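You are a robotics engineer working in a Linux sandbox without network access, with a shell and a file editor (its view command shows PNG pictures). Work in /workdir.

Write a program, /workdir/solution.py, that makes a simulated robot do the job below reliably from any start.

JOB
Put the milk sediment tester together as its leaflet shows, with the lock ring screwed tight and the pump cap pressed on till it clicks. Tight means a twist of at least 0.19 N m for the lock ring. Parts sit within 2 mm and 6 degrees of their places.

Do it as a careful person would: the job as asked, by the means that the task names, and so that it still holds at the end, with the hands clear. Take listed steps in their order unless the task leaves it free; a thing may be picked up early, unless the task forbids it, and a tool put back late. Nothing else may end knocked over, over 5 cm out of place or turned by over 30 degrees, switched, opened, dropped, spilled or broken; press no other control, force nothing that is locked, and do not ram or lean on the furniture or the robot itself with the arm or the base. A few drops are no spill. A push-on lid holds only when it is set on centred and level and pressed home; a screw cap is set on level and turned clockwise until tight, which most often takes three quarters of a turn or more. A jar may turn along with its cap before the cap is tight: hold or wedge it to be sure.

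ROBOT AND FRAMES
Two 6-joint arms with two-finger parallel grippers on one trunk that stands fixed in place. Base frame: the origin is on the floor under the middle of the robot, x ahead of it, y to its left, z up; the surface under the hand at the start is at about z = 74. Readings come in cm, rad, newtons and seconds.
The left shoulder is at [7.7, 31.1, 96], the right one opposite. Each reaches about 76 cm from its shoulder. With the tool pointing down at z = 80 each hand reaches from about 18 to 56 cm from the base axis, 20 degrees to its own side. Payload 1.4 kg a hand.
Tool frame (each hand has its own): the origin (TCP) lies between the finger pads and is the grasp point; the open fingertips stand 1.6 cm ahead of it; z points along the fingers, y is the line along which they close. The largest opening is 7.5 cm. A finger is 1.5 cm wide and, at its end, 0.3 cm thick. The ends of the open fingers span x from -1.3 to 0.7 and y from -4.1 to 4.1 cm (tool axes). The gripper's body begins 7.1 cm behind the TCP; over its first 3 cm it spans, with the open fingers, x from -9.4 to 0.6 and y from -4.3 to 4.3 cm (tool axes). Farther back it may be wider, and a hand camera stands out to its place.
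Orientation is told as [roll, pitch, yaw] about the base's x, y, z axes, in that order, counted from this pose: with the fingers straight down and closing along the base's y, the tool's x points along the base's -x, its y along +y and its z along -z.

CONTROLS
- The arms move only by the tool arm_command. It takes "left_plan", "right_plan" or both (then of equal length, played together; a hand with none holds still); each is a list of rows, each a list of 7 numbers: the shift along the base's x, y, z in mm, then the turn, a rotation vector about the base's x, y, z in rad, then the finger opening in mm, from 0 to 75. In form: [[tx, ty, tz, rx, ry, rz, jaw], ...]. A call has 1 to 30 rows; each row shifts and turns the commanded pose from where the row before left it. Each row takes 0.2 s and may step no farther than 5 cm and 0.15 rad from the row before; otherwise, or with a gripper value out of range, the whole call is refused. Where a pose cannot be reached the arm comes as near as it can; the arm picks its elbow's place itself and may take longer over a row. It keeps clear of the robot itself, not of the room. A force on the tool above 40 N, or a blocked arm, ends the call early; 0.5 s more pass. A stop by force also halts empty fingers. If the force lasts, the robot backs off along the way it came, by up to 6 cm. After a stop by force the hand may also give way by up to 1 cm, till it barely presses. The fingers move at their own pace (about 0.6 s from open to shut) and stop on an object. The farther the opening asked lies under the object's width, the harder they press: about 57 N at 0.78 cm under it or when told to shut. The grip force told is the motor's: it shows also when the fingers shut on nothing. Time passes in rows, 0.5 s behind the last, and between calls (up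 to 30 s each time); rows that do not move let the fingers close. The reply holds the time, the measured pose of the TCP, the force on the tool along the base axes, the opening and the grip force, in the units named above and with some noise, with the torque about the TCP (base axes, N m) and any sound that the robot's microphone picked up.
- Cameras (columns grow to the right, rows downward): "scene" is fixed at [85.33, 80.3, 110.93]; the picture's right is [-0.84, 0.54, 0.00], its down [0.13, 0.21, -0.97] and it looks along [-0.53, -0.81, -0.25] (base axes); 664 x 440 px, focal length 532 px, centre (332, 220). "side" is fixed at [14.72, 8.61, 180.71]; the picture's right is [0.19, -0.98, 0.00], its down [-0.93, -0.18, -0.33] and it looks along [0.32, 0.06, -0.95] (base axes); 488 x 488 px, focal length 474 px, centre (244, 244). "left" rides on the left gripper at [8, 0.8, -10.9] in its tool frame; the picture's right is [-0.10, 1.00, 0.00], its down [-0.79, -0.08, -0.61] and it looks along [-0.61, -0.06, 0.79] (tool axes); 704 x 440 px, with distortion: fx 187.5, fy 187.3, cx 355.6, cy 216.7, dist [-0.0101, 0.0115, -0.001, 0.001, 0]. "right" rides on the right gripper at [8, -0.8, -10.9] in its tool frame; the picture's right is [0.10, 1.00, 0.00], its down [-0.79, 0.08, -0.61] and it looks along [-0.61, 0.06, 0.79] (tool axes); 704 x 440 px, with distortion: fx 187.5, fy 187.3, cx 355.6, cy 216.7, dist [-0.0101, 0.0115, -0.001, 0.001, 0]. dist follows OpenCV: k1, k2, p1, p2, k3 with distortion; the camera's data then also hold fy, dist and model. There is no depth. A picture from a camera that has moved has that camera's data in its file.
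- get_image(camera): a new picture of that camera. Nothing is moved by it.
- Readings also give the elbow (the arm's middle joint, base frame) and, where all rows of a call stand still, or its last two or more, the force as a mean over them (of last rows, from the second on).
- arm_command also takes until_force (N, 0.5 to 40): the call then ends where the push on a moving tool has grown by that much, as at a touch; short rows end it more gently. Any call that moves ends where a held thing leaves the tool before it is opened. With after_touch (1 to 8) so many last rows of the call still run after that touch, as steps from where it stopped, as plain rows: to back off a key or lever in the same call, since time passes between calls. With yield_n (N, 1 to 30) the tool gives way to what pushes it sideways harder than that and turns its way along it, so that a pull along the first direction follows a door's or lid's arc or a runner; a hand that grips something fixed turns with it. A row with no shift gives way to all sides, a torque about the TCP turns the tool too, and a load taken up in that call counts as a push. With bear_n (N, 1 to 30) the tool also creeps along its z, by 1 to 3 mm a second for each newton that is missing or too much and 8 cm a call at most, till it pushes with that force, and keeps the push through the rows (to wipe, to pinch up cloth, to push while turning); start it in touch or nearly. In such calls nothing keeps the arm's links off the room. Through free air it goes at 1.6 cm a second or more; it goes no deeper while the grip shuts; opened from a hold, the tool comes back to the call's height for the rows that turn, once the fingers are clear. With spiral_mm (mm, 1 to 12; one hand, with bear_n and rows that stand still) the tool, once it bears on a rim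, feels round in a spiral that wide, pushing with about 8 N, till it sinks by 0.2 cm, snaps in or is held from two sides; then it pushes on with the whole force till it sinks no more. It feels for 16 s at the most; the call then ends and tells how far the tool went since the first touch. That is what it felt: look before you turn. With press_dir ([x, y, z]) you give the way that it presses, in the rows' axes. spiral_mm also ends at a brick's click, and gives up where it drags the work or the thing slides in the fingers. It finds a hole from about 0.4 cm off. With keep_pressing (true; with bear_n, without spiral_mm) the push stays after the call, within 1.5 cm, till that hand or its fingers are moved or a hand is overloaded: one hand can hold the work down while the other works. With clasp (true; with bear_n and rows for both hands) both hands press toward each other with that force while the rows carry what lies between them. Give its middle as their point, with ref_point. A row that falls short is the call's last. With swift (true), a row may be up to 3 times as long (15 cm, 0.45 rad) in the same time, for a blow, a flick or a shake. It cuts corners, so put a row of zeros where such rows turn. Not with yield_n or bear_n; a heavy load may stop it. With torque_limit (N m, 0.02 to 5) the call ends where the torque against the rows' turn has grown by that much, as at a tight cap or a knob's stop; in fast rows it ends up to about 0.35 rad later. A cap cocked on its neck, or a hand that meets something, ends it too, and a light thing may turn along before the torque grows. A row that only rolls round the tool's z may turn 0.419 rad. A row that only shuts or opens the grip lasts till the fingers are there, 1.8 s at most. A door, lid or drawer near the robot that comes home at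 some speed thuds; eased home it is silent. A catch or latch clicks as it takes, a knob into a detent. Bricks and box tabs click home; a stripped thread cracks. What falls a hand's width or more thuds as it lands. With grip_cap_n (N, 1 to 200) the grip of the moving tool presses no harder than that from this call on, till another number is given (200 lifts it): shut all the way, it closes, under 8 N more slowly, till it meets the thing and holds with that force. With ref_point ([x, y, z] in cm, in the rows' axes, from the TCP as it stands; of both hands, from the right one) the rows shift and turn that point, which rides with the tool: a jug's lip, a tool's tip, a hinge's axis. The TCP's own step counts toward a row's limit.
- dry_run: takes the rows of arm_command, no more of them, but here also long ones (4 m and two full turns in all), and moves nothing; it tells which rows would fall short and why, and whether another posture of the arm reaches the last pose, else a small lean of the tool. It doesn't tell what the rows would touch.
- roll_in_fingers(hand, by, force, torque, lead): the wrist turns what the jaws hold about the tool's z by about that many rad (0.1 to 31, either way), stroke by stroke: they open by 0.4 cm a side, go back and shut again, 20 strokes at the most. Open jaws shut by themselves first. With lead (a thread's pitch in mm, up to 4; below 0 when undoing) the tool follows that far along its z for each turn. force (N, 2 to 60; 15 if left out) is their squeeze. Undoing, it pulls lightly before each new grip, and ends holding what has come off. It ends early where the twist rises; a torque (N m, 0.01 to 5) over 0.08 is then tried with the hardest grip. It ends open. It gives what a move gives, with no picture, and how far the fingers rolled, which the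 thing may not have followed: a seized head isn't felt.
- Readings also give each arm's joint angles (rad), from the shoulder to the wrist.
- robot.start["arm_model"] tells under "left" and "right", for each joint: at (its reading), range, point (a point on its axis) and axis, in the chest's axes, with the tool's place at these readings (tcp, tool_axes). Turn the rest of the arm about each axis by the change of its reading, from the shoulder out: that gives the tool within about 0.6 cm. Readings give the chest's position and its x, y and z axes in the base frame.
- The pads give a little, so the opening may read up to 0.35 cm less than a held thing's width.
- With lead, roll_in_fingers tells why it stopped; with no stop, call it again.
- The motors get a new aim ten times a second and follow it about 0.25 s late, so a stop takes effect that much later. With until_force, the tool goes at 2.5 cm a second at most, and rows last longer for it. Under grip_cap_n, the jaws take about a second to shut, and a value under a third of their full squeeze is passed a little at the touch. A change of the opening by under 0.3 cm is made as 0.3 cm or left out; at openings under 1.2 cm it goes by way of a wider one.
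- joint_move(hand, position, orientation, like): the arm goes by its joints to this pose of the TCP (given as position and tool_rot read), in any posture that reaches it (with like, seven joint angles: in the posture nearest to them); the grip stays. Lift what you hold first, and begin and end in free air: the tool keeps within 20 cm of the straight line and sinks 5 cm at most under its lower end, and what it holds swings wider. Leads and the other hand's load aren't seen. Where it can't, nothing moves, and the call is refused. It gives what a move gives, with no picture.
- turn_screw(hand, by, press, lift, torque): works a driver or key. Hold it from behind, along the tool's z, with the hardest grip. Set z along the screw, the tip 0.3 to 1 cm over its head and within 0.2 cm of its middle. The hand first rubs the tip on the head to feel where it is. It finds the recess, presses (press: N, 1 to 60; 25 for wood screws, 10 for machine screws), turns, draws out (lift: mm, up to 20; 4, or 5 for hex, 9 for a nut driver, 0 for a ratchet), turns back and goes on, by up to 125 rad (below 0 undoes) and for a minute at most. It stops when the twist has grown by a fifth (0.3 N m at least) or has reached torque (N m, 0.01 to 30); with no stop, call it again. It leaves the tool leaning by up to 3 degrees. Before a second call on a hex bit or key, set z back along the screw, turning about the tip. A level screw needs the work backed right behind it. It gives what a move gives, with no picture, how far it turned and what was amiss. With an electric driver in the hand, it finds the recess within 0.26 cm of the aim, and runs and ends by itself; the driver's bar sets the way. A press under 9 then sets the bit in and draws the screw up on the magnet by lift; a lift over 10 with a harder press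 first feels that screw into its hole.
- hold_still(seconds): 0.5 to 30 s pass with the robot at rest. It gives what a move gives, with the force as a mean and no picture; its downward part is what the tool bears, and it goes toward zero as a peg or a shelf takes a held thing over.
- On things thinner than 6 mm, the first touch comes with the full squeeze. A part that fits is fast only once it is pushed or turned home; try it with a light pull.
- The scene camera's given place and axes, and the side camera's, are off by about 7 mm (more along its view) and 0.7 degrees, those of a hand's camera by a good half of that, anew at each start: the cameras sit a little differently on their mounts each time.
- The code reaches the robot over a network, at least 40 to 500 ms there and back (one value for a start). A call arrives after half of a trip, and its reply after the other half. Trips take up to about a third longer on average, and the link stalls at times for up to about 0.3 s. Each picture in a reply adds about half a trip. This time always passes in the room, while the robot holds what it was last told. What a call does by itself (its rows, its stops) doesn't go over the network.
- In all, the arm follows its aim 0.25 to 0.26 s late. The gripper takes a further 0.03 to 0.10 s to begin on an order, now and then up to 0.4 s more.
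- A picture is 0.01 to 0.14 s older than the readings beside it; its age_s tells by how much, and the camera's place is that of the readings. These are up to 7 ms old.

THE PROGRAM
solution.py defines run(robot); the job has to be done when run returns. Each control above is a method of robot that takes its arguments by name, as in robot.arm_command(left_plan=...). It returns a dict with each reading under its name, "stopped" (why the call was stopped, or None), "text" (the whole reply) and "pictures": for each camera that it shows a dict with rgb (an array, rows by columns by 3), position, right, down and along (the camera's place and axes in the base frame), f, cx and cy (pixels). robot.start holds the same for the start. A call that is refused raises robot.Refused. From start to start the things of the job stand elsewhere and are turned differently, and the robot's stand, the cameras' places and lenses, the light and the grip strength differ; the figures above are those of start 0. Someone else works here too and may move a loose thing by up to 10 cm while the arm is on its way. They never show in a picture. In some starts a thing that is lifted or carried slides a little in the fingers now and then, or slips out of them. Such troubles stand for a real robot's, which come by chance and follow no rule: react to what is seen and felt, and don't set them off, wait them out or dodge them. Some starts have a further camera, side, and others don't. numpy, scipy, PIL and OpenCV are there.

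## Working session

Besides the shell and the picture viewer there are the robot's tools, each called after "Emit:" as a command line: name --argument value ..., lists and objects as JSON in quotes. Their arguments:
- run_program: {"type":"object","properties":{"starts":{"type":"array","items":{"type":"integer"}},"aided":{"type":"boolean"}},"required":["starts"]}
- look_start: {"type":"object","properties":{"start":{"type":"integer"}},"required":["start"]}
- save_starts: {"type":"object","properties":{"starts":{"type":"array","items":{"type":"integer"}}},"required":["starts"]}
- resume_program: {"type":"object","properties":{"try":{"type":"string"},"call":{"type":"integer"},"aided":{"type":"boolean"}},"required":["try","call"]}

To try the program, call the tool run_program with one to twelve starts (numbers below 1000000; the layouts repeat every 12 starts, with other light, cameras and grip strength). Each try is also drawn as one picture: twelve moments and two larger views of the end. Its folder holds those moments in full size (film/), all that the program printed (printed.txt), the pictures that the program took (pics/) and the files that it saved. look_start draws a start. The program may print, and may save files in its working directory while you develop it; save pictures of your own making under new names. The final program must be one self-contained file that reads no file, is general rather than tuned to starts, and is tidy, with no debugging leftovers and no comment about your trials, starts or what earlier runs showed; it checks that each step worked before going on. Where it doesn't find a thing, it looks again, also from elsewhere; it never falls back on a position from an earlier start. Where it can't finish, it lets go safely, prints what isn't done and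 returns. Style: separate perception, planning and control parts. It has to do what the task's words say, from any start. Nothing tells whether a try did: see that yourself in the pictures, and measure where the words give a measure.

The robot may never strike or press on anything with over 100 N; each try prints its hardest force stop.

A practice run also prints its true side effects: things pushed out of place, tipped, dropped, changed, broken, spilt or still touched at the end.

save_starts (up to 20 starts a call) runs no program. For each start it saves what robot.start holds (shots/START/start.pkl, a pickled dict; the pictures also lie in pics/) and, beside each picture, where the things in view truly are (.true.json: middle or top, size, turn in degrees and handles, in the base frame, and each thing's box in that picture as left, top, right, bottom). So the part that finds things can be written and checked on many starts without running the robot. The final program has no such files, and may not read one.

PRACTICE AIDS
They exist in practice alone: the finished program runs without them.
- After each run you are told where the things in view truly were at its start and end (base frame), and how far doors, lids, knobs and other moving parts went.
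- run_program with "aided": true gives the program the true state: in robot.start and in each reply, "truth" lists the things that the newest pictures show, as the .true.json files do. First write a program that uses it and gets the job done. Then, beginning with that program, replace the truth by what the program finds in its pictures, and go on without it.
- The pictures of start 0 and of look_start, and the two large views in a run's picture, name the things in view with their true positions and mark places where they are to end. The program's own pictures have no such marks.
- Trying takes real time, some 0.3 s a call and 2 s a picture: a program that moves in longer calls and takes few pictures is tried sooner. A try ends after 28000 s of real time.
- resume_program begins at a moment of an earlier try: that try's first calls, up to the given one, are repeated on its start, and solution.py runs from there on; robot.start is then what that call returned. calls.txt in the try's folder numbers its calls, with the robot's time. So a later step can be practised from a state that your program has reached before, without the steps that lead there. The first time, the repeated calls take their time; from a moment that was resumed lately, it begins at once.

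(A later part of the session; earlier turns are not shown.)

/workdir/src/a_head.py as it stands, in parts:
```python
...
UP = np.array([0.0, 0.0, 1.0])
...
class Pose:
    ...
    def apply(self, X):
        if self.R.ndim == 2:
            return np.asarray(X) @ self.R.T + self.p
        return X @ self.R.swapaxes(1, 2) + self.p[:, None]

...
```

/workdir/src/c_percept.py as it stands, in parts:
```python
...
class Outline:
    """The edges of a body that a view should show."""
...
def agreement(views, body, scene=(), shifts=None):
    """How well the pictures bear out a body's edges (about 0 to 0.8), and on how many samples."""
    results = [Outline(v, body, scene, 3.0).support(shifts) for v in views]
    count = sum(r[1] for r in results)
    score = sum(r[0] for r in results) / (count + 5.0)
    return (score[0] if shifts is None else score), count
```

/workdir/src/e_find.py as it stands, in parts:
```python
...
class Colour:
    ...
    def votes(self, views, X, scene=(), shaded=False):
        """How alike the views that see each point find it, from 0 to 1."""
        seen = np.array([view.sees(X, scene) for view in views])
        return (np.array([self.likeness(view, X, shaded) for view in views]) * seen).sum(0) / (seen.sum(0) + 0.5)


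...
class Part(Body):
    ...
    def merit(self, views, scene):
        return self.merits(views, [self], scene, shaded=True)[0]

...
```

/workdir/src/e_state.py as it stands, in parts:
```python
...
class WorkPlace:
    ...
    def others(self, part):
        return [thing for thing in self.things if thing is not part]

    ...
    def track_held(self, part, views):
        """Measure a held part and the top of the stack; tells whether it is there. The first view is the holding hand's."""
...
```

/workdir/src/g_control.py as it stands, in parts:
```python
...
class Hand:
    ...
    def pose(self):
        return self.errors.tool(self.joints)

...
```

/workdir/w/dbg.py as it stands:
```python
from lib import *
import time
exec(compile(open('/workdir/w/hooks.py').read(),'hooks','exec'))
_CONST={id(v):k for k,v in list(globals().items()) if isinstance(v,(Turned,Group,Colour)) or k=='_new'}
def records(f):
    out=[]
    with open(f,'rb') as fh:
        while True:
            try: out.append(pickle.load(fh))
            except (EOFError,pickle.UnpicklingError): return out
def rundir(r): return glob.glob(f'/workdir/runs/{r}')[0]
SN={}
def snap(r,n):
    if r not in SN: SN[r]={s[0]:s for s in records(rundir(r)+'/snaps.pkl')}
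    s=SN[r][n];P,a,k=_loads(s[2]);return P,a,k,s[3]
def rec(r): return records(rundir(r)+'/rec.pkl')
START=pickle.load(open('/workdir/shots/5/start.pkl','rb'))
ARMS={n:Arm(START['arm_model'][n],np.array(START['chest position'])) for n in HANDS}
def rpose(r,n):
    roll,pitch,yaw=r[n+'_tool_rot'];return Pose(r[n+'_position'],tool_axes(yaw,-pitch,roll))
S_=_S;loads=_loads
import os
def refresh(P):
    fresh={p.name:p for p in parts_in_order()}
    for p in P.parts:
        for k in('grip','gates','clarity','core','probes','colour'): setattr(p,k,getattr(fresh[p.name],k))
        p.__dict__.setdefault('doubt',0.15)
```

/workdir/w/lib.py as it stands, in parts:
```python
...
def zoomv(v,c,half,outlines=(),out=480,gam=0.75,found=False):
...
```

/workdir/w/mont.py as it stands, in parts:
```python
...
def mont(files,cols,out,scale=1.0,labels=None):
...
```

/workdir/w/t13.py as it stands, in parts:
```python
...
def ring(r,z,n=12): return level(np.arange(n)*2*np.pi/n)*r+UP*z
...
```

```bash
cd /workdir; sed -n '1,/checkpoint filter/p' runs/037_start2/log.txt | cut -c1-150 | sed 's/ in hand.*//'
```

```text
[46 80s] #1 calibrate [51.93 -4.9  73.96] True
[46 80s] #2 search filter pad 12 1.17 [42.96  9.09 76.28]  est-true [-0.2  0.9  0.8] tilt 5/0
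[46 80s] #3 search seal ring 12 1.03 [ 58.46 -14.83  73.96]  est-true [-0.4  1.8 -0.4] tilt 1/0
[46 80s] #4 search lock ring 12 1.16 [ 49.04 -28.39  74.  ]  est-true [-0.9  1.1  0.5] tilt 2/0
[46 80s] #5 search pump cap 12 1.09 [ 39.52 -15.85  76.38]  est-true [-0.5  1.   0.7] tilt 89/89
[46 80s] #6 search drain insert 12 1.32 [39.48 20.3  73.99]  est-true [-0.2  1.   0.4] tilt 0/0
[46 80s] #7 search tester barrel 12 0.97 [ 39.96 -34.71  73.99]  est-true [-0.3  1.8 -0.1] tilt 0/0
[46 80s] ==== checkpoint drain
[54 126s] #8 search sieve disc 14 0.60 [51.27  9.04 75.61] 
[62 168s] #9 search sieve disc 14 0.57 [51.25  9.06 75.58] 
[70 209s] #10 search sieve disc 14 0.63 [51.36  9.22 76.13] 
[78 248s] #11 search sieve disc 14 0.66 [51.33  9.2  76.12] 
[86 292s] #12 search sieve disc 14 0.66 [51.33  9.2  76.12] 
[94 334s] #13 search sieve disc 14 0.81 [51.32  9.16 76.04]  est-true [-0.1  0.3 -0.3] tilt 49/49
[94 334s] ==== checkpoint drain
[94 334s] PLAN drain insert cost 0.0 left hd -14 tilt 35 stage None
[100 365s] #14 track drain insert True 1.22  est-true [-0.3  1.4  0.4] tilt 0/0
[103 370s] #15 track drain insert True 1.18  est-true [-0.3  1.2  0.5] tilt 0/0
[109 378s] #16 track drain insert True 1.14  est-true [-0.2  1.1  0.6] tilt 0/0
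[111 383s] shut left 4.44
[113 385s] #17 held drain  1.02 off [-127.6  253.4  -31.4] tilt 0.4/1  est-true [-0.2  1.3  0.6] tilt 0/1
[121 396s] #18 held drain  0.88 off [-0.6 -0.6 39.2] tilt 2.3/0 true off [-1.  -1.  38.5]
[126 403s] #19 held drain  0.86 off [-0.6 -0.9 39.3] tilt 2.3/3 true off [-1.   0.  38.5]
[131 409s] #20 held drain  0.89 off [ 0.   0.9 39.2] tilt 2.1/1 true off [ 0.   1.  38.5]
[133 414s] drain insert: something is in the hand's way
[133 414s] ==== checkpoint drain
[137 424s] #21 held drain  1.09 off [-141.2  255.5  -22.9] tilt 2.9/3  est-true [ 0.7 -0.1  0.1] tilt 3/3
[139 427s] #22 held drain  1.11 off [-136.2  258.1  -48.1] tilt 3.5/4  est-true [-0.5  0.5 -0. ] tilt 3/4
[143 434s] PLAN drain insert cost 0.1 right hd 55 tilt 35 stage None
[150 450s] #23 track drain insert True 1.27  est-true [-1.5  1.5  0.9] tilt 0/0
[153 454s] #24 track drain insert True 1.13  est-true [-1.7  1.3  0.8] tilt 0/0
[157 460s] #25 track drain insert True 0.87  est-true [-1.5  2.1  0.7] tilt 0/0
[159 464s] shut right 4.47
[161 467s] #26 held drain  0.63 off [-142.2  260.9  -37.9] tilt 1.0/1  est-true [-1.9  2.7  1.1] tilt 1/1
[171 483s] #27 held drain  0.88 off [-3.2 -1.5 42.6] tilt 2.1/2 true off [-3.  -1.  42.5]
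[174 488s] #28 held drain  0.89 off [-1.2 -0.7 42. ] tilt 0.9/0 true off [-1.   0.  41.5]
[183 499s] #29 held drain  0.98 off [ 0.7 -0.6 15. ] tilt 0.6/1 true off [ 1.  -1.  14.5]
[197 518s] #30 held drain  1.05 off [-0.2  1.7  0.8] tilt 1.7/1 true off [0.  0.  1.5]
[200 521s] #31 held drain  1.07 off [-0.5  1.1  1.1] tilt 0.9/1 true off [-1.   0.   1.5]
[204 526s] #32 held drain  0.78 off [-0.4  1.1 23. ] tilt 0.8/0 true off [ 0.   0.  23.5]
[209 532s] #33 held drain  0.92 off [-0.8  0.8 16.9] tilt 0.6/0 true off [ 0.   0.  16.5]
[222 549s] #34 held drain  0.94 off [-0.6  0.5  8.9] tilt 0.9/1 true off [ 0.  -1.   8.5]
[225 552s] #35 held drain  0.91 off [-1.   0.3 10.3] tilt 0.7/0 true off [-1.  -1.   9.5]
[228 555s] #36 held drain  0.93 off [-0.4 -3.3 20.6] tilt 0.6/0 true off [-1.  -3.  19.5]
[233 560s] #37 held drain  0.88 off [ 0.1  2.4 24.1] tilt 0.9/0 true off [ 0.   2.  23.5]
[239 568s] #38 held drain  0.99 off [ 0.   0.3 16.4] tilt 0.2/0 true off [ 0.   0.  15.5]
[249 580s] #39 held drain  1.10 off [0.6 0.2 1.2] tilt 0.8/1 true off [0.  0.  1.5]
[255 588s] #40 held drain  1.27 off [ 0.5 -0.7  0.4] tilt 0.2/0 true off [ 0.   0.  -0.5]
[255 588s] ==== checkpoint sieve
[255 588s] PLAN sieve disc cost 1.3 left hd -2 tilt 15 stage None
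[261 602s] #41 track sieve disc True 0.65  est-true [-0.3 -0.1 -1.2] tilt 49/49
[264 606s] #42 track sieve disc True 0.79  est-true [ 0.1 -0.5 -1.6] tilt 49/49
[272 618s] #43 track sieve disc True 0.94  est-true [-0.4 -0.6 -1.6] tilt 51/49
[274 624s] shut left 0.0
[274 624s] sieve disc: the fingers missed it
[274 624s] ==== checkpoint sieve
[289 659s] #44 search sieve disc 2 1.31 [52.94  7.96 74.78]  est-true [ 0.1  0.6 -0.2] tilt 3/0
[289 659s] ==== checkpoint sieve
[289 659s] PLAN sieve disc cost 0.2 left hd -21 tilt 38 stage None
[295 676s] #45 track sieve disc True 1.20  est-true [ 0.2 -0.1 -0.9] tilt 0/0
[298 680s] #46 track sieve disc True 1.16  est-true [ 0.  -0.2 -0.7] tilt 0/0
[303 687s] #47 track sieve disc True 1.22  est-true [-0.6 -0.3 -0.6] tilt 0/0
[305 692s] shut left 3.42
[307 694s] #48 held sieve  1.28 off [  4.4 131.1 -46.4] tilt 0.3/0  est-true [-1.3  0.1  0.1] tilt 0/0
[314 707s] top merit 1.13
[316 707s] #49 held sieve  0.91 off [-1.8 -1.  28.7] tilt 0.5/1 true off [-2. -1. 28.]
[323 716s] #50 held sieve  0.92 off [-0.6 -1.3  7.7] tilt 0.7/1 true off [-1. -1.  7.]
[330 725s] #51 held sieve  0.86 off [-0.3  0.3  3.2] tilt 2.1/3 true off [-1.  1.  2.]
[333 728s] #52 held sieve  0.92 off [-1.   1.4  3.7] tilt 2.6/4 true off [-1.  2.  3.]
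[337 732s] #53 held sieve  0.78 off [ 0.2  0.1 15.4] tilt 0.2/1 true off [ 0.  0. 15.]
[342 738s] #54 held sieve  0.79 off [-0.3  0.3  8.1] tilt 0.1/1 true off [-1.  1.  7.]
[353 752s] #55 held sieve  0.80 off [ 2.1 -1.   3.5] tilt 2.1/2 true off [ 2. -1.  3.]
[356 755s] #56 held sieve  0.85 off [-2.6  2.2  4.8] tilt 0.7/1 true off [-3.  3.  4.]
[360 759s] #57 held sieve  0.75 off [ 0.1  0.7 14. ] tilt 0.5/1 true off [ 0.  1. 13.]
[364 764s] #58 held sieve  0.77 off [0.4 0.4 7.2] tilt 0.3/1 true off [0. 1. 7.]
[371 772s] #59 held sieve  0.86 off [ 1.6 -1.4  3.4] tilt 0.4/1 true off [ 2. -1.  3.]
[374 775s] #60 held sieve  0.86 off [ 1.3 -1.   2.9] tilt 0.7/1 true off [1. 0. 3.]
[378 780s] #61 held sieve  0.78 off [-0.4  0.2 16.2] tilt 0.4/1 true off [-1.  1. 16.]
[383 785s] #62 held sieve  0.74 off [-0.4 -0.2  8. ] tilt 0.5/1 true off [-1.  0.  7.]
[389 792s] #63 held sieve  0.88 off [ 0.7 -1.2  3.6] tilt 0.4/0 true off [ 1. -1.  3.]
[392 795s] #64 held sieve  0.82 off [-0.6 -0.3  3.8] tilt 0.7/1 true off [-1.  0.  3.]
[395 798s] #65 held sieve  0.74 off [-1.4  1.2 13.7] tilt 1.0/1 true off [-2.  2. 13.]
[400 804s] #66 held sieve  0.75 off [-0.5  0.7  5.1] tilt 1.2/1 true off [-1.  1.  5.]
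[410 817s] #67 held sieve  0.90 off [ 1.4 -0.9  3.6] tilt 0.5/1 true off [ 1. -1.  3.]
[413 820s] #68 held sieve  0.77 off [ 0.3 -0.3  3.6] tilt 0.5/1 true off [0. 0. 3.]
[417 824s] #69 held sieve  0.68 off [ 0.7 -0.7 16.8] tilt 1.2/1 true off [ 0.  0. 17.]
[423 832s] #70 held sieve  0.69 off [ 0.6 -0.3  8.6] tilt 0.7/1 true off [0. 0. 8.]
[433 844s] #71 held sieve  0.87 off [ 2.1 -1.3  3.3] tilt 1.3/1 true off [ 2. -1.  3.]
[436 847s] #72 held sieve  0.84 off [-0.5  0.5  3.5] tilt 0.8/1 true off [-1.  1.  3.]
[441 853s] #73 held sieve  0.74 off [-0.2 -0.  14. ] tilt 0.5/1 true off [-1.  0. 13.]
[446 859s] #74 held sieve  0.70 off [ 0.7 -0.4  8.8] tilt 0.2/0 true off [0. 0. 8.]
[454 869s] #75 held sieve  0.91 off [ 1.9 -1.1  3.3] tilt 0.9/1 true off [ 1. -1.  3.]
[457 872s] #76 held sieve  0.82 off [-1.5  1.2  4. ] tilt 0.2/1 true off [-2.  2.  4.]
[460 875s] #77 held sieve  0.72 off [-0.   0.5 15. ] tilt 0.5/1 true off [ 0.  1. 14.]
[465 881s] #78 held sieve  0.82 off [-0.2  0.6  6. ] tilt 0.7/1 true off [-1.  1.  5.]
[474 892s] #79 held sieve  0.88 off [ 1.8 -0.9  3.4] tilt 1.0/1 true off [1. 0. 3.]
[475 895s] sieve disc: it does not go in
[475 895s] ==== checkpoint sieve
[480 907s] #80 held sieve  1.33 off [-138.8  259.8  -44.1] tilt 1.1/1  est-true [-1.5  0.8  0.4] tilt 1/1
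[482 910s] #81 held sieve  1.20 off [-138.2  259.5  -67.7] tilt 1.8/1  est-true [-1.   0.6 -0.1] tilt 2/1
[486 917s] PLAN sieve disc cost 0.3 right hd 60 tilt 35 stage None
[492 931s] #82 track sieve disc True 0.91  est-true [-1.9  2.3  0.1] tilt 0/0
[495 935s] #83 track sieve disc True 0.82  est-true [-2.   2.8 -0. ] tilt 0/0
[505 950s] #84 track sieve disc True 0.73  est-true [-1.9  2.7  0.1] tilt 0/0
[507 955s] shut right 3.39
[509 957s] #85 held sieve  0.94 off [-146.6  261.1  -57.3] tilt 1.1/1  est-true [-2.2  3.2  0.3] tilt 1/1
[518 974s] top merit 1.12
[520 974s] #86 held sieve  0.97 off [-2.7 -5.7 26.7] tilt 1.5/1 true off [-3. -5. 26.]
[524 980s] #87 held sieve  1.11 off [ 0.7  0.6 26.3] tilt 0.7/1 true off [ 0.  2. 26.]
[531 989s] #88 held sieve  0.79 off [-0.8  0.6  7. ] tilt 1.3/1 true off [-1.  1.  7.]
[540 1000s] #89 held sieve  0.92 off [1.4 1.  2.6] tilt 2.0/1 true off [2. 1. 3.]
[543 1003s] #90 held sieve  1.00 off [-0.7 -0.2  3.1] tilt 1.5/0 true off [-1.  0.  3.]
[548 1009s] #91 held sieve  0.94 off [ 0.8 -0.7 16. ] tilt 0.2/1 true off [ 0.  0. 16.]
[553 1015s] #92 held sieve  0.82 off [ 1.1 -0.7  8.3] tilt 0.2/1 true off [1. 0. 8.]
[567 1033s] #93 held sieve  0.87 off [-0.5 -0.1  3.2] tilt 0.7/0 true off [1. 1. 3.]
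[573 1041s] #94 held sieve  1.11 off [-0.2 -0.4  0.6] tilt 0.7/0 true off [-1.  0.  0.]
[573 1041s] ==== checkpoint seal
[573 1041s] PLAN seal ring cost 0.1 right hd 50 tilt 29 stage None
[580 1056s] #95 track seal ring True 1.13  est-true [-0.2  1.9 -0.3] tilt 0/0
[583 1061s] #96 track seal ring True 1.11  est-true [ 0.1  1.5 -0.2] tilt 0/0
[595 1078s] #97 track seal ring True 1.11  est-true [-0.1  1.6 -0.1] tilt 0/0
[597 1082s] shut right 4.44
[599 1085s] #98 held seal r 1.14 off [  65.6 -100.2  -54.9] tilt 0.5/0  est-true [ 0.9  1.8 -0.4] tilt 0/0
[606 1097s] top merit 1.07
[608 1097s] #99 held seal r 1.11 off [ 0.1 -0.7 39.2] tilt 0.6/1 true off [-1.  0. 39.]
[616 1108s] #100 held seal r 1.02 off [-0.3 -0.3  8.9] tilt 1.0/0 true off [0. 0. 9.]
[622 1116s] #101 held seal r 0.90 off [-0.5  0.2  0.8] tilt 0.8/0 true off [-1.  0.  1.]
[628 1124s] #102 held seal r 1.01 off [-0.9  0.6  0.3] tilt 1.4/0 true off [-1.  0.  0.]
[628 1124s] ==== checkpoint filter
```

```bash
cd /workdir/w; export OMP_NUM_THREADS=1 OPENBLAS_NUM_THREADS=1; cat t30.py; python3 t30.py 037_start2 114 134; sed -n '/^\[2[0-9][0-9].*checkpoint seal/,/^\[312/p' ../runs/037_start4/log.txt | cut -c1-170
```

```text
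from dbg import *
R=rec(sys.argv[1]);h=sys.argv[2];a,b=int(sys.argv[3]),int(sys.argv[4]);arm=ARMS[h];p0=None
for n,name,k,r in R:
    if h+'_position' not in r or not a<=n<=b: continue
    p=rpose(r,h);p0=p0 or p;d=p.minus(p0);rows=np.array(k.get(h+'_plan',np.zeros((1,7))));s=rows[:,:6].sum(0)
    print(n,name[:4],'%.1f'%r['time'],len(rows),'cmd',s[:3].round(0),np.degrees(s[3:]).round(0),'at',(d[:3]*10).round(1),np.degrees(d[3:]).round(1),'F',r[h+'_wrist_force'],'T',r[h+'_ft_torque'],r[h+'_opening'],(r['stopped'] or '')[:60])Traceback (most recent call last):
  File "/workdir/w/t30.py", line 2, in <module>
    R=rec(sys.argv[1]);h=sys.argv[2];a,b=int(sys.argv[3]),int(sys.argv[4]);arm=ARMS[h];p0=None
                                                              ~~~~~~~~^^^
IndexError: list index out of range
```

```bash
cd /workdir; sed -n '/checkpoint filter/,/^\[780/p' runs/037_start2/log.txt | cut -c1-170; grep "held sieve" runs/037_start2/log.txt | sed 's/.*#//; s/held sieve//; s/tilt.*true off//' | awk 'NR%4==0'
```

```text
[628 1124s] ==== checkpoint filter
[628 1124s] PLAN filter pad cost 0.6 left hd -29 tilt 26 stage None
[634 1138s] #103 track filter pad True 1.09  est-true [-0.6  0.9 -0.1] tilt 0/0
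[638 1144s] #104 track filter pad True 1.00  est-true [-0.5  0.9 -0.1] tilt 0/0
[644 1152s] #105 track filter pad True 0.94  est-true [-0.2  0.5 -0.3] tilt 0/0
[650 1160s] #106 track filter pad True 0.87  est-true [-0.   0.5 -0.3] tilt 0/0
[652 1165s] shut left 3.31
[654 1167s] #107 held filter 0.78 off [-91.7 141.4 -38.9] tilt 2.0/1  est-true [-1.3  1.4  0.6] tilt 2/1 in hand [ 0.55 -0.01  1.85]
[662 1183s] top merit 0.99
[664 1183s] #108 held filter 0.68 off [ 1.1 -2.  33.4] tilt 0.6/1 true off [ 0. -1. 34.] in hand [ 0.44 -0.04  2.03]
[670 1191s] #109 held filter 0.74 off [-2.  -0.  12.7] tilt 0.3/1 true off [-2.  1. 13.] in hand [ 0.47 -0.03  2.  ]
[676 1199s] #110 held filter 0.80 off [-1.6  0.6  7.1] tilt 1.6/1 true off [-1.  1.  7.] in hand [ 0.51 -0.03  1.99]
[679 1202s] #111 held filter 0.64 off [-2.6  1.6  8.6] tilt 0.5/0 true off [-3.  3.  8.] in hand [ 0.46 -0.04  2.02]
[689 1215s] #112 held filter 0.58 off [-0.7  0.3 16.5] tilt 0.6/1 true off [-1.  1. 16.] in hand [ 0.46 -0.03  2.04]
[694 1221s] #113 held filter 0.69 off [ 0.  -0.6 13.3] tilt 1.2/1 true off [-1.  1. 13.] in hand [ 0.45 -0.04  2.05]
[698 1225s] #114 held filter 0.62 off [-0.7 -0.3  7.1] tilt 1.1/1 true off [-1.  1.  7.] in hand [ 0.46 -0.04  2.  ]
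[704 1233s] #115 held filter 0.99 off [ 0.4 -3.1  1.8] tilt 4.7/6 true off [ 0. -2.  2.] in hand [ 0.46 -0.04  2.  ]
[704 1233s] filter pad: it does not sit properly
[704 1233s] ==== checkpoint filter
[704 1233s] PLAN filter pad cost 2.2 right hd 70 tilt 25 stage None
[710 1250s] #116 track filter pad True 0.78  est-true [-0.7 -0.2 -0.1] tilt 0/6
[716 1258s] #117 track filter pad True 0.95  est-true [-0.8 -0.8 -0.1] tilt 0/6
[721 1267s] filter pad: something is in the hand's way
[721 1267s] ==== checkpoint filter
[721 1267s] PLAN filter pad cost 2.2 right hd 90 tilt 35 stage None
[724 1272s] #118 track filter pad True 0.93  est-true [ 0.4 -0.  -0.2] tilt 0/0
[728 1278s] #119 track filter pad True 0.98  est-true [ 0.5  0.  -0.2] tilt 0/0
[731 1282s] #120 track filter pad True 0.96  est-true [ 1.1 -0.9  0.4] tilt 0/0
[735 1287s] #121 track filter pad True 0.98  est-true [ 0.6 -0.5  0.1] tilt 0/0
[737 1291s] shut right 4.32
[737 1291s] filter pad: the fingers missed it
[737 1291s] ==== checkpoint filter
[752 1328s] #122 held filter 0.59 off [-3.2 -3.4 11.6] tilt 12.3/14 true off [ 0. -9.  6.] in hand [0.69 0.01 1.86]
[752 1328s] ==== checkpoint filter
[752 1328s] PLAN filter pad cost 0.7 right hd 50 tilt 22 stage None
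[757 1337s] #123 track filter pad True 0.95  est-true [-0.6  0.2  0.4] tilt 12/14
[760 1342s] #124 track filter pad True 0.95  est-true [ 0.6  1.6 -1.3] tilt 13/14
[765 1350s] filter pad: something is in the hand's way
[765 1350s] ==== checkpoint filter
[765 1350s] PLAN filter pad cost 1.3 left hd -80 tilt 48 stage None
[771 1364s] #125 track filter pad True 0.92  est-true [ 0.2 -3.4 -2.2] tilt 9/10
[775 1370s] #126 track filter pad True 0.95  est-true [  0.6 -11.3  -2.5] tilt 0/10
[776 1374s] filter pad: it lies otherwise than it seemed
[776 1374s] ==== checkpoint filter
[776 1374s] PLAN filter pad cost 3.4 left hd -70 tilt 35 stage None
[779 1377s] #127 track filter pad True 0.72  est-true [-0.4  1.5 -2.4] tilt 0/10
[780 1381s] filter pad: it lies otherwise than it seemed
[780 1381s] ==== checkpoint filter
[780 1381s] PLAN filter pad cost 3.2 right hd -30 tilt 30 stage None
[818 1443s] ==== checkpoint filter
[833 1478s] #133 held filter 0.88 off [ 2.7 -3.3  4. ] tilt 2.9/10 true off [ 2. -3.  3.] in hand [ 0.5  -0.    1.92]
[833 1478s] ==== checkpoint filter
[833 1478s] PLAN filter pad cost 3.4 right hd -10 tilt 27 stage None
[838 1487s] #134 track filter pad True 0.76  est-true [-1.6 -0.1  0.6] tilt 0/10
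[845 1498s] #135 track filter pad True 0.82  est-true [ 0.7  0.3 -2.6] tilt 0/10
[849 1503s] #136 track filter pad True 0.70  est-true [ 4.8  0.1 -4.9] tilt 0/10
[853 1508s] #137 track filter pad True 0.68  est-true [ 4.8  0.1 -4.9] tilt 0/10
[855 1513s] shut right 4.35
[855 1513s] filter pad: the fingers missed it
[855 1513s] ==== checkpoint filter
[868 1545s] #138 held filter 0.91 off [ 3.5 -3.2  2.3] tilt 1.6/8 true off [ 2. -2.  2.] in hand [0.38 0.04 1.96]
[868 1545s] ==== checkpoint filter
[868 1545s] PLAN filter pad cost 3.9 right hd -40 tilt 47 stage None
[873 1555s] #139 track filter pad True 0.65  est-true [ 0.4 -0.2 -0.8] tilt 0/8
[877 1561s] #140 track filter pad False 0.30  est-true [ 0.4 -0.2 -0.8] tilt 0/8
[878 1564s] filter pad: it is no longer where it was seen
[878 1564s] ==== checkpoint filter
[888 1590s] #141 held filter 0.91 off [ 3.3 -2.8  2.7] tilt 6.6/8 true off [ 2. -2.  2.] in hand [0.38 0.04 1.96]
[888 1590s] ==== checkpoint filter
[888 1590s] PLAN filter pad cost 3.5 left hd -40 tilt 47 stage None
[894 1605s] #142 track filter pad True 0.68  est-true [ 1.4 -0.7 -0.3] tilt 0/8
[898 1612s] #143 track filter pad True 0.68  est-true [ 1.4 -0.7 -0.3] tilt 0/8
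[912 1631s] #144 track filter pad True 0.55  est-true [ 0.4 -0.7 -0.3] tilt 0/8
[917 1638s] #145 track filter pad True 0.61  est-true [ 1.4 -0.7 -0.3] tilt 0/8
[923 1645s] #146 track filter pad True 0.48  est-true [ 1.4 -0.7 -0.3] tilt 0/8
[925 1649s] shut left 4.29
[925 1649s] filter pad: the fingers missed it
[925 1649s] ==== checkpoint filter
[937 1674s] #147 held filter 0.87 off [ 3.5 -0.7  5.7] tilt 9.6/8 true off [ 4. -1.  3.] in hand [ 0.64 -0.05  1.97]
[937 1674s] ==== checkpoint filter
[937 1674s] PLAN filter pad cost 1.1 right hd 10 tilt 32 stage None
[942 1682s] #148 track filter pad True 0.81  est-true [-7.6 -3.   3.3] tilt 8/8
[946 1688s] #149 track filter pad True 0.78  est-true [-1.5 -0.6  0. ] tilt 0/8
[960 1708s] #150 track filter pad True 0.85  est-true [-2.   0.  -0.9] tilt 0/9
[973 1726s] #151 track filter pad True 0.83  est-true [-0.5 -0.1 -0.6] tilt 0/9
[978 1732s] #152 track filter pad True 0.80  est-true [-0.5 -0.2 -0.7] tilt 0/9
[980 1737s] shut right 4.38
[980 1737s] filter pad: the fingers missed it
[980 1737s] ==== checkpoint filter
[993 1768s] #153 held filter 0.87 off [ 4.3 -3.8  4.6] tilt 1.6/9 true off [ 4. -3.  3.] in hand [ 0.49 -0.03  1.94]
[993 1768s] ==== checkpoint filter
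[993 1768s] PLAN filter pad cost 3.9 right hd 40 tilt 40 stage None
[998 1777s] #154 track filter pad True 0.87  est-true [-0.8  1.  -2.3] tilt 0/9
[1002 1783s] #155 track filter pad True 0.72  est-true [ 1.7  3.6 -4.2] tilt 0/9
[1007 1790s] #156 track filter pad True 0.65  est-true [ 1.7  3.6 -4.2] tilt 0/10
[1009 1794s] shut right 4.38
[1009 1794s] filter pad: the fingers missed it
[1009 1794s] ==== checkpoint filter
[1022 1827s] #157 held filter 0.92 off [ 3.7 -3.6  4.5] tilt 7.5/10 true off [ 4. -3.  3.] in hand [0.69 0.07 1.81]
[1022 1827s] ==== checkpoint filter
[1022 1827s] PLAN filter pad cost 4.3 right hd -50 tilt 26 stage None
[1027 1837s] #158 track filter pad True 0.92  est-true [ 0.7 -1.1 -0.4] tilt 0/10
[1033 1845s] #159 track filter pad True 0.92  est-true [ 0.  -0.6  0.5] tilt 0/10
[1038 1854s] filter pad: something is in the hand's way
[1039 1858s] Not done: filter pad, tester barrel, lock ring, pump cap
[1039 1858s] TRUE off drai [ 0 -1  0] siev [ 3 -4  3] seal [ 3 -4  0] filt [ 3 -3  3] test [-120 -299  -91] lock [ -28 -235  -61] pump [-100  -77 -197]
[1039 1858s] END real 827s cpu 245s stack 3
51   0.86 off [-0.3  0.3  3.2]  [-1.  1.  2.] in hand [ 0.78 -0.    1.79]
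55   0.80 off [ 2.1 -1.   3.5]  [ 2. -1.  3.] in hand [0.8  0.   1.77]
59   0.86 off [ 1.6 -1.4  3.4]  [ 2. -1.  3.] in hand [0.85 0.01 1.71]
63   0.88 off [ 0.7 -1.2  3.6]  [ 1. -1.  3.] in hand [0.83 0.01 1.75]
67   0.90 off [ 1.4 -0.9  3.6]  [ 1. -1.  3.] in hand [ 0.8  -0.    1.79]
71   0.87 off [ 2.1 -1.3  3.3]  [ 2. -1.  3.] in hand [0.8  0.   1.78]
75   0.91 off [ 1.9 -1.1  3.3]  [ 1. -1.  3.] in hand [0.8  0.   1.79]
79   0.88 off [ 1.8 -0.9  3.4]  [1. 0. 3.] in hand [ 0.8  -0.01  1.79]
86   0.97 off [-2.7 -5.7 26.7]  [-3. -5. 26.] in hand [ 0.86 -0.03  1.67]
90   1.00 off [-0.7 -0.2  3.1]  [-1.  0.  3.] in hand [ 0.84 -0.01  1.73]
94   1.11 off [-0.2 -0.4  0.6]  [-1.  0.  0.] in hand [ 0.91 -0.02  1.61]
```

```bash
cd /workdir/w; export OMP_NUM_THREADS=1 OPENBLAS_NUM_THREADS=1; for r in 037_start2 037_start1 037_start7 037_start4; do grep "held sieve" ../runs/$r/log.txt | sed 's/.*#//; s/held sieve//; s/off.*tilt.*true off//' | head -5;  grep -c "held sieve" ../runs/$r/log.txt; grep "PLAN sieve" ../runs/$r/log.txt; done; python3 t30.py 037_start2 left 118 134; python3 t30.py 037_start2 left 296 307;  sed -n '/^\[2[0-9][0-9].*checkpoint seal/,/^\[312/p' ../runs/037_start4/log.txt | cut -c1-170
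```

```text
48   1.28 off [  4.4 131.1 -46.4] tilt 0.3/0  est-true [-1.3  0.1  0.1] tilt 0/0 in hand [ 0.72 -0.01  1.93]
49   0.91  [-2. -1. 28.] in hand [ 0.75 -0.01  1.9 ]
50   0.92  [-1. -1.  7.] in hand [ 0.75 -0.03  1.9 ]
51   0.86  [-1.  1.  2.] in hand [ 0.78 -0.    1.79]
52   0.92  [-1.  2.  3.] in hand [0.78 0.01 1.78]
44
[255 588s] PLAN sieve disc cost 1.3 left hd -2 tilt 15 stage None
[289 659s] PLAN sieve disc cost 0.2 left hd -21 tilt 38 stage None
[486 917s] PLAN sieve disc cost 0.3 right hd 60 tilt 35 stage None
21   1.19 off [-41.8 133.7 -37.5] tilt 31.2/30  est-true [ 0.6 -0.5  0.5] tilt 31/30 in hand [ 0.46 -0.    2.25]
22   1.08  [ 0.  3. 39.] in hand [0.53 0.   2.16]
23   0.90  [-1.  0.  8.] in hand [ 0.49 -0.    2.19]
24   1.01  [-1.  0.  1.] in hand [ 0.54 -0.    2.13]
25   0.91  [-2.  0.  4.] in hand [0.55 0.01 2.21]
9
[110 190s] PLAN sieve disc cost 0.9 right hd 10 tilt 52 stage None
21   1.12 off [-14.  142.7 -32.5] tilt 0.3/1  est-true [ 0.7 -0.9 -0.7] tilt 0/1 in hand [ 0.81 -0.02  2.18]
22   0.91  [ 0.  0. 32.] in hand [ 0.89 -0.01  2.1 ]
23   0.81  [-2.  1.  7.] in hand [ 0.85 -0.02  2.11]
24   0.94  [1. 0. 0.] in hand [ 0.87 -0.    2.07]
25   0.94  [0. 1. 0.] in hand [ 0.86 -0.02  2.11]
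10
[113 216s] PLAN sieve disc cost 0.2 left hd -29 tilt 43 stage None
22   1.18 off [-19.7 141.  -29.5] tilt 0.3/1  est-true [-0.6  0.5  0.1] tilt 0/1 in hand [0.61 0.01 2.23]
23   1.06  [ 0. -1. 34.] in hand [0.64 0.   2.18]
24   0.94  [1. 0. 7.] in hand [0.63 0.01 2.2 ]
25   0.96  [0. 0. 0.] in hand [0.65 0.01 2.17]
26   1.06  [0. 0. 0.] in hand [0.65 0.01 2.17]
5
[111 193s] PLAN sieve disc cost 0.1 right hd 40 tilt 34 stage None
122 arm_ 400.5 3 cmd [-0.  1. -0.] [-2. -1.  0.] at [0. 0. 0.] [0. 0. 0.] F [2.1, -2.1, -0.4] T [0.04, 0.01, 0.0] 4.44 
123 arm_ 401.9 3 cmd [ 2. -0.  8.] [-1. -1.  0.] at [ 0.7 -1.5  9.4] [-1.9 -1.  -0.2] F [1.4, -1.8, 0.5] T [0.02, -0.02, -0.04] 4.44 
124 arm_ 403.4 3 cmd [2. 3. 0.] [0. 0. 0.] at [3.6 2.2 9.4] [-2.1 -1.   0.1] F [-0.9, 0.7, -0.4] T [0.01, 0.0, -0.04] 4.44 
127 arm_ 406.4 3 cmd [ 1. -0.  0.] [2. 1. 0.] at [ 5.8  2.1 17.1] [-0.8 -0.9  0.3] F [-2.5, 2.0, 0.0] T [-0.02, -0.01, -0.02] 4.44 
128 arm_ 407.8 3 cmd [-2. -1. -6.] [1. 0. 0.] at [ 4.4  1.7 12.1] [ 0.4 -1.   0.6] F [-0.4, 0.4, -0.7] T [-0.08, 0.02, 0.0] 4.44 
129 arm_ 409.1 3 cmd [-1. -1. -2.] [0. 0. 0.] at [2.8 0.  9.2] [ 0.6 -0.9  0.4] F [-0.7, 1.5, -0.3] T [0.03, 0.0, -0.03] 4.44 
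132 arm_ 412.2 3 cmd [-0.  0. -0.] [-2. -1. -0.] at [-0.8  1.2 -1.8] [-0.2 -0.9  0.2] F [2.4, -2.2, 0.1] T [0.04, 0.03, -0.02] 4.44 
133 arm_ 413.8 4 cmd [ -3.   1. -11.] [1. 1. 0.] at [-0.5  0.6 -1.9] [ 0.  -1.   0.1] F [-0.8, 0.9, -0.5] T [0.01, 0.03, 0.0] 4.44 
134 arm_ 416.1 7 cmd [-0.  0. 30.] [-0.  0.  0.] at [-1.7  2.1 17.6] [ 0.5 -0.2  0.1] F [-0.8, -0.8, -1.2] T [0.01, -0.03, -0.01] 4.44 
296 arm_ 678.9 8 cmd [ 14.  -9. -31.] [-0.  2. -0.] at [0. 0. 0.] [0. 0. 0.] F [-2.1, 0.3, 0.7] T [0.01, -0.01, 0.02] 4.93 
297 hold 680.2 1 cmd [0. 0. 0.] [0. 0. 0.] at [0. 0. 0.] [-0.  -0.1  0.1] F [-2.5, 0.1, 0.5] T [0.04, 0.01, 0.02] 4.93 
299 arm_ 683.3 7 cmd [  8.  -1. -27.] [-0.  1.  0.] at [  7.6  -4.1 -26.8] [-0.2  1.  -0.1] F [-1.9, 0.6, 0.5] T [0.03, -0.01, 0.0] 4.93 
300 arm_ 684.6 3 cmd [ 1.  4. -0.] [0. 0. 0.] at [  9.1  -0.9 -27.3] [-0.4  0.8  0.1] F [1.7, -0.8, 0.5] T [0.02, 0.07, 0.02] 4.93 
301 arm_ 686.0 3 cmd [-0.  2.  0.] [0. 0. 0.] at [  8.6   1.3 -28. ] [-0.3  1.   0.3] F [0.4, -1.5, 0.0] T [0.05, -0.01, 0.03] 4.93 
302 hold 687.3 1 cmd [0. 0. 0.] [0. 0. 0.] at [  8.6   1.4 -28. ] [-0.3  1.1  0.3] F [1.2, -0.3, 0.3] T [0.01, 0.02, 0.05] 4.93 
304 arm_ 690.9 5 cmd [0. 0. 0.] [0. 0. 0.] at [  8.6   1.6 -28.1] [-0.3  1.1  0.3] F [0.7, -0.8, -0.2] T [-0.01, 0.03, 0.04] 3.42 
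305 hold 692.3 1 cmd [0. 0. 0.] [0. 0. 0.] at [  8.6   1.6 -28.1] [-0.3  1.1  0.3] F [0.2, 0.3, -0.2] T [-0.02, -0.01, -0.03] 3.42 
306 arm_ 694.5 7 cmd [-0. -0. 30.] [ 0.  0. -0.] at [ 4.4  3.5 -5.6] [0.1 1.8 0.2] F [-1.2, 0.2, -0.4] T [0.0, -0.01, 0.05] 3.42 
```

```bash
cd /workdir/w; export OMP_NUM_THREADS=1 OPENBLAS_NUM_THREADS=1; sed -n '/checkpoint seal/,/^\[312/p' ../runs/037_start4/log.txt | cut -c1-170; python3 t30.py 037_start4 right 296 312; sed -n '/^\[7[5-9][0-9]/p;/^\[8[0-6][0-9]/p' ../runs/037_start1/log.txt | cut -c1-150; sed -n '/^\[2[2-6][0-9]/p' ../runs/037_start7/log.txt | cut -c1-120
```

```text
[168 272s] ==== checkpoint seal
[168 272s] PLAN seal ring cost 0.0 right hd 34 tilt 30 stage None
[175 286s] #27 track seal ring True 1.12  est-true [ 0.3  0.3 -0. ] tilt 0/0
[178 290s] #28 track seal ring True 1.13  est-true [0.5 0.3 0. ] tilt 0/0
[181 294s] #29 track seal ring True 1.11  est-true [0.3 0.2 0.2] tilt 0/0
[183 298s] shut right 4.48
[185 300s] #30 held seal r 1.16 off [-111.3   43.8  -58.6] tilt 0.4/1  est-true [ 0.8  1.2 -1. ] tilt 0/1 in hand [0.87 0.02 2.08]
[192 312s] top merit 0.58
[194 312s] #31 held seal r 1.00 off [-4.3 -2.  32. ] tilt 1.2/1 true off [-3. -1. 31.] in hand [ 0.99 -0.01  1.84]
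[200 319s] #32 held seal r 0.99 off [-0.9 -0.8 29.8] tilt 1.6/1 true off [ 0.  0. 29.] in hand [ 0.99 -0.01  1.85]
[207 326s] #33 held seal r 0.93 off [ 0.2 -0.5  9.8] tilt 1.2/1 true off [1. 0. 9.] in hand [ 0.96 -0.02  1.88]
[218 339s] #34 held seal r 0.82 off [1.6 0.3 3.2] tilt 5.4/7 true off [2. 1. 3.] in hand [ 0.98 -0.01  1.7 ]
[221 341s] #35 held seal r 0.82 off [-1.8 -1.3  2.6] tilt 6.1/4 true off [0. 0. 1.] in hand [1.   0.   1.66]
[226 347s] #36 held seal r 1.01 off [-0.8 -0.6 15.4] tilt 2.6/3 true off [ 0.  0. 14.] in hand [ 1.   -0.    1.69]
[230 350s] #37 held seal r 1.03 off [ 1.4 -1.7 16.6] tilt 0.1/0 true off [ 2. -1. 16.] in hand [1.   0.01 1.69]
[234 354s] #38 held seal r 1.01 off [ 0.  -0.7 10.9] tilt 0.2/0 true off [ 0.  0. 10.] in hand [ 0.99 -0.    1.69]
[245 366s] #39 held seal r 0.80 off [0.8 1.2 3.3] tilt 7.9/8 true off [2. 2. 3.] in hand [ 1.03 -0.01  1.33]
[248 369s] #40 held seal r 0.85 off [0.3 0.8 3.6] tilt 7.2/8 true off [1. 2. 3.] in hand [ 1.01 -0.02  1.32]
[254 376s] #41 held seal r 1.01 off [ 2.2  1.8 17.9] tilt 6.7/7 true off [ 2.  1. 17.] in hand [0.94 0.01 1.38]
[258 380s] #42 held seal r 0.96 off [ 1.1 -0.5 20.3] tilt 0.8/1 true off [ 2.  0. 20.] in hand [0.93 0.03 1.38]
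[263 385s] #43 held seal r 0.98 off [ 0.  -0.1 10.4] tilt 0.2/1 true off [ 1.  0. 10.] in hand [0.93 0.01 1.41]
[276 400s] #44 held seal r 0.86 off [-1.4 -0.5  2.3] tilt 2.7/4 true off [-1.  0.  2.] in hand [ 0.9  -0.01  1.31]
[279 402s] #45 held seal r 0.82 off [-2.4 -1.1  1.5] tilt 2.3/3 true off [-2.  0.  1.] in hand [ 0.95 -0.02  1.34]
[284 407s] #46 held seal r 0.98 off [-1.2 -0.7 18.3] tilt 0.5/1 true off [ 0.  0. 17.] in hand [0.93 0.02 1.31]
[290 413s] #47 held seal r 0.89 off [0.6 0.  7.5] tilt 0.3/1 true off [ 1. -1.  7.] in hand [0.91 0.02 1.36]
[303 428s] #48 held seal r 0.78 off [-2.5 -0.6  0.2] tilt 0.3/0 true off [-2. -1.  0.] in hand [ 0.75 -0.02  1.04]
[306 430s] #49 held seal r 0.85 off [-3.2 -1.3  1.1] tilt 2.3/2 true off [-3. -1.  1.] in hand [ 0.72 -0.    1.05]
[310 438s] seal ring: something is in the hand's way
[310 438s] ==== checkpoint seal
[312 444s] seal ring: it can't be set down as it is held
[312 444s] ==== checkpoint seal
[313 446s] seal ring: it can't be set down as it is held
[313 446s] ==== checkpoint seal
[314 449s] seal ring: it can't be set down as it is held
[314 449s] ==== checkpoint seal
[315 451s] seal ring: it can't be set down as it is held
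[315 451s] ==== checkpoint seal
[316 453s] seal ring: it can't be set down as it is held
[316 453s] ==== checkpoint seal
[317 455s] seal ring: it can't be set down as it is held
[317 455s] ==== checkpoint seal
[318 457s] seal ring: it can't be set down as it is held
[318 457s] ==== checkpoint seal
[319 459s] seal ring: it can't be set down as it is held
[319 459s] ==== checkpoint seal
[320 462s] seal ring: it can't be set down as it is held
[320 462s] ==== checkpoint seal
[321 464s] seal ring: it can't be set down as it is held
[321 464s] ==== checkpoint seal
[322 465s] seal ring: it can't be set down as it is held
[322 465s] ==== checkpoint seal
[323 466s] seal ring: it can't be set down as it is held
[323 466s] ==== checkpoint seal
[324 467s] seal ring: it can't be set down as it is held
[324 467s] ==== checkpoint seal
[325 469s] seal ring: it can't be set down as it is held
[325 469s] ==== checkpoint seal
[326 470s] seal ring: it can't be set down as it is held
[326 470s] ==== checkpoint seal
[327 471s] seal ring: it can't be set down as it is held
[327 471s] ==== checkpoint seal
[328 473s] seal ring: it can't be set down as it is held
[328 473s] ==== checkpoint seal
[329 474s] seal ring: it can't be set down as it is held
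[329 474s] ==== checkpoint seal
[330 475s] seal ring: it can't be set down as it is held
[331 476s] while withdrawing: it can't be set down as it is held
[332 479s] Not done: seal ring, filter pad, tester barrel, lock ring, pump cap
[332 479s] TRUE off drai [1 0 0] siev [1 0 0] seal [-230 -230  144] filt [-90 140 -65] test [-84 -58 -91] lock [ -23 -256  -61] pump [ 106   31 -197]
[332 479s] END real 265s cpu 61s stack 2
296 arm_ 421.9 3 cmd [-2. -1. -3.] [0. 0. 0.] at [0. 0. 0.] [0. 0. 0.] F [2.1, 0.9, 1.1] T [0.03, 0.04, 0.01] 4.48 
297 arm_ 423.1 3 cmd [-2. -1. -4.] [0. 0. 0.] at [ 0.5 -0.1 -1.1] [ 0.3 -0.7 -0. ] F [-1.4, -0.1, 2.7] T [-0.02, 0.01, -0.03] 4.48 
298 arm_ 424.4 3 cmd [-3. -1. -2.] [0. 0. 0.] at [ 0.   0.3 -1. ] [ 0.5 -1.2 -0. ] F [1.4, 0.6, 2.4] T [-0.01, 0.01, -0.04] 4.48 
299 arm_ 425.6 3 cmd [-3. -1. -3.] [0. 0. 0.] at [-0.4  0.2 -1.4] [ 0.7 -1.7 -0.1] F [2.2, 0.8, 2.5] T [0.01, 0.01, -0.01] 4.48 
300 arm_ 426.8 3 cmd [-2. -1. -3.] [0. 0. 0.] at [-0.8  0.5 -1.8] [ 0.9 -2.2  0. ] F [0.7, 1.0, 2.1] T [0.02, -0.05, 0.02] 4.48 
301 arm_ 428.1 3 cmd [-2. -1. -3.] [0. 0. 0.] at [-6.3 -1.4 -7.7] [ 0.7 -1.3  0.1] F [0.9, 0.8, 1.3] T [-0.02, 0.05, 0.0] 4.45 
304 arm_ 430.5 3 cmd [0. 0. 8.] [0. 0. 0.] at [-6.9 -2.1 -6.6] [ 0.6 -1.2  0. ] F [2.8, 0.9, 0.0] T [0.06, -0.05, 0.01] 4.45 
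307 arm_ 433.6 4 cmd [ 4.  2. 15.] [-2.  2.  0.] at [-15.9  -6.3  -0.3] [-2.   3.6  0.1] F [-0.2, -0.6, 0.0] T [0.0, -0.01, 0.01] 4.34 
308 arm_ 434.8 3 cmd [7. 3. 4.] [ 0. -2.  0.] at [-12.5  -5.1   1.2] [-2.   2.5 -0.2] F [0.0, -0.5, 0.3] T [0.02, 0.05, 0.02] 4.34 
309 arm_ 436.0 3 cmd [6. 4. 4.] [ 1. -2.  0.] at [-11.9  -4.5   1.5] [-2.3  2.2  0.1] F [-2.6, -1.4, 0.0] T [0.02, 0.04, 0.0] 4.34 
310 arm_ 437.5 4 cmd [-8. -6. -7.] [-1.  2. -0.] at [-12.3  -6.2   0.8] [-2.4  2.4 -0.1] F [-1.0, 0.1, 0.5] T [-0.02, -0.01, 0.01] 4.34 
311 arm_ 439.7 8 cmd [-0.  0. 30.] [ 0. -0. -0.] at [-12.7  -6.2  25.2] [-2.6  2.7 -0. ] F [-0.6, 0.5, -1.7] T [0.02, 0.0, 0.01] 4.34 
312 arm_ 444.2 1 cmd [0. 0. 0.] [0. 0. 0.] at [-12.5  -6.1  25.5] [-2.5  2.6 -0.1] F [0.3, 0.1, -0.4] T [-0.02, -0.04, 0.01] 4.34 
[756 1078s] #103 track pump cap True 1.26  est-true [ 1.5  0.9 -1.6] tilt 90/89
[760 1083s] #104 track pump cap True 1.31  est-true [ 1.2  0.7 -1.4] tilt 90/89
[765 1089s] #105 track pump cap True 1.29  est-true [ 0.9  0.9 -0.5] tilt 89/89
[768 1092s] #106 track pump cap True 1.29  est-true [ 1.1  0.8 -0.3] tilt 89/89
[772 1096s] #107 track pump cap True 1.28  est-true [ 1.1  1.  -0.4] tilt 89/89
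[774 1101s] shut right 4.8
[776 1103s] #108 held pump c 1.21 off [  30.6 -201.1 -135.4] tilt 88.7/89  est-true [ 1.6  1.1 -0.8] tilt 89/89 in hand [-5.45 -0.02  0.89]
[778 1109s] #109 held pump c 1.23 off [ -40.5 -162.1 -120.8] tilt 91.2/91  est-true [-0.8 -0.4 -2. ] tilt 91/91 in hand [-5.46 -0.03  0.87]
[780 1112s] #110 held pump c 1.25 off [ -38.2 -159.9 -146.7] tilt 90.1/90  est-true [-0.1 -1.2 -1.1] tilt 90/90 in hand [-5.43 -0.02  0.86]
[784 1118s] ==== checkpoint pump
[784 1118s] PLAN pump cap cost 0.4 right hd -90 tilt 28 stage None
[791 1133s] #111 track pump cap True 1.05  est-true [ 0.9  1.1 -0.5] tilt 89/89
[796 1140s] #112 track pump cap True 1.06  est-true [ 0.9  0.8 -1. ] tilt 89/89
[800 1145s] #113 track pump cap True 1.11  est-true [ 1.4  3.5 -0.9] tilt 90/89
[802 1149s] shut right 4.72
[804 1152s] #114 held pump c 1.06 off [ -33.6 -157.  -133.4] tilt 90.7/90  est-true [ 1.2  0.7 -0.2] tilt 91/90 in hand [ 0.72 -0.01  1.06]
[812 1172s] top merit 0.26
[812 1172s] pump cap: the lock ring is no longer in its place
[812 1172s] ==== checkpoint lock
[818 1188s] #115 held pump c 1.04 off [ -88.1 -194.  -123. ] tilt 89.6/89  est-true [-0.4 -1.4  1. ] tilt 90/89 in hand [0.73 0.   1.05]
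[820 1191s] #116 held pump c 1.02 off [ -84.9 -192.7 -151.9] tilt 90.2/90  est-true [-1.4 -0.8 -1.4] tilt 90/90 in hand [ 0.67 -0.03  1.15]
[834 1223s] #117 held lock r 1.04 off [ 0.  -0.6 -0.3] tilt 0.1/0 true off [0. 0. 0.] in hand [3.01 0.02 2.89]
[834 1223s] ==== checkpoint pump
[834 1223s] PLAN pump cap cost 0.3 right hd 51 tilt 21 stage None
[841 1239s] #118 track pump cap True 1.05  est-true [-1.6 -2.1 -0.2] tilt 90/89
[846 1245s] #119 track pump cap True 1.08  est-true [-0.3 -1.4 -0.1] tilt 89/89
[850 1250s] #120 track pump cap True 1.10  est-true [-0.1 -1.1  0.5] tilt 89/89
[852 1254s] shut right 4.72
[854 1257s] #121 held pump c 1.06 off [ -85.4 -189.2 -132.3] tilt 90.3/90  est-true [ 0.3 -1.3 -0.8] tilt 90/90 in hand [0.65 0.05 0.89]
[861 1273s] top merit 0.29
[861 1273s] pump cap: the lock ring is no longer in its place
[861 1273s] ==== checkpoint lock
[867 1289s] #122 held pump c 1.07 off [ -88.  -193.  -126.9] tilt 90.6/90  est-true [-0.5 -0.2 -2.6] tilt 91/90 in hand [0.61 0.07 0.95]
[869 1292s] #123 held pump c 1.11 off [ -84.8 -192.8 -147.2] tilt 90.4/90  est-true [-0.  -0.2 -2.8] tilt 90/90 in hand [0.57 0.08 0.99]
[223 380s] #36 held seal r 1.01 off [ 1.7 -0.5 10.7] tilt 1.3/1 true off [ 2.  0. 10.] in hand [ 0.73 -0.04  1.7 ]
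[233 393s] #37 held seal r 0.93 off [1.4 0.3 0.3] tilt 0.7/0 true off [2. 0. 0.] in hand [0.76 0.01 1.67]
[239 401s] #38 held seal r 1.02 off [1.6 0.6 0.1] tilt 1.4/0 true off [2. 0. 0.] in hand [0.76 0.01 1.67]
[239 401s] seal ring: it is off centre
[239 401s] ==== checkpoint seal
[239 401s] PLAN seal ring cost 0.4 left hd -40 tilt 44 stage None
[245 415s] #39 track seal ring True 1.02  est-true [ 0.9 -1.9 -2.1] tilt 0/0
[248 420s] #40 track seal ring True 1.02  est-true [ 1.2 -2.  -1.2] tilt 0/0
[254 428s] #41 track seal ring True 0.81  est-true [-2.5  0.4  0.2] tilt 0/0
[261 437s] #42 track seal ring True 0.86  est-true [-1.9 -0.2 -0.3] tilt 0/0
[263 442s] shut left 4.44
[265 444s] #43 held seal r 1.14 off [ 0.2  1.3 26.4] tilt 1.2/1  est-true [-1.1  0.7  0.1] tilt 1/1 in hand [0.95 0.03 1
```

```bash
cd /workdir/w; export OMP_NUM_THREADS=1 OPENBLAS_NUM_THREADS=1; grep -n "top merit" ../runs/03[1267]*/log.txt | sed 's/.*runs.//; s/log.txt:[0-9]*:\[[0-9]* [0-9]*s\] top merit//' | awk '{a[$1]=a[$1]" "$2} END{for(k in a) print k,a[k]}'; n=$(grep -A3 "top merit" ../runs/037_start1/log.txt | grep -o '#[0-9]* held pump' | tail -2 | head -1| tr -dc 0-9); cat > t50.py <<'EOF'
from dbg import *
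P,a,k,T=snap(sys.argv[1],int(sys.argv[2]));refresh(P);part,views=a[:2];P.track_held(part,views);ring=P.stack[-1];sc=P.others(ring);ims=[]
for v in views:
    print('%.2f'%ring.merit([v],sc),agreement([v],ring,sc),ring.colour.votes([v],ring.pose.apply(ring.probes),sc,True).round(1))
    for o in ([],[Outline(v,ring,sc)]): ims.append(zoomv(v,ring.middle+UP*3,9,o,300))
mont(ims,4,'a.png')
EOF
echo $n; python3 t50.py 037_start1 $n
```

```text
037_start1/  1.18 1.01 0.95 1.00 0.91 0.26 0.29 0.28 0.31
037_start2/  1.13 1.12 1.07 0.99
036_start1/  0.88
032_start6/  1.19
037_start4/  1.15 0.58
037_start7/  1.19 0.96 0.90 0.93 0.95 0.99 0.31
032_start1/  1.03 1.01 0.87
032_start4/  1.04 0.47 1.00 0.88 0.74
139
0.28 (np.float64(0.6986146633771665), np.float64(31.0)) [0. 0. 0. 0. 0. 0. 0. 0. 0. 0. 0. 0.]
0.29 (np.float64(0.6724699751365566), np.float64(59.0)) [0. 0. 0. 0. 0. 0. 0. 0. 0. 0. 0. 0.]
```

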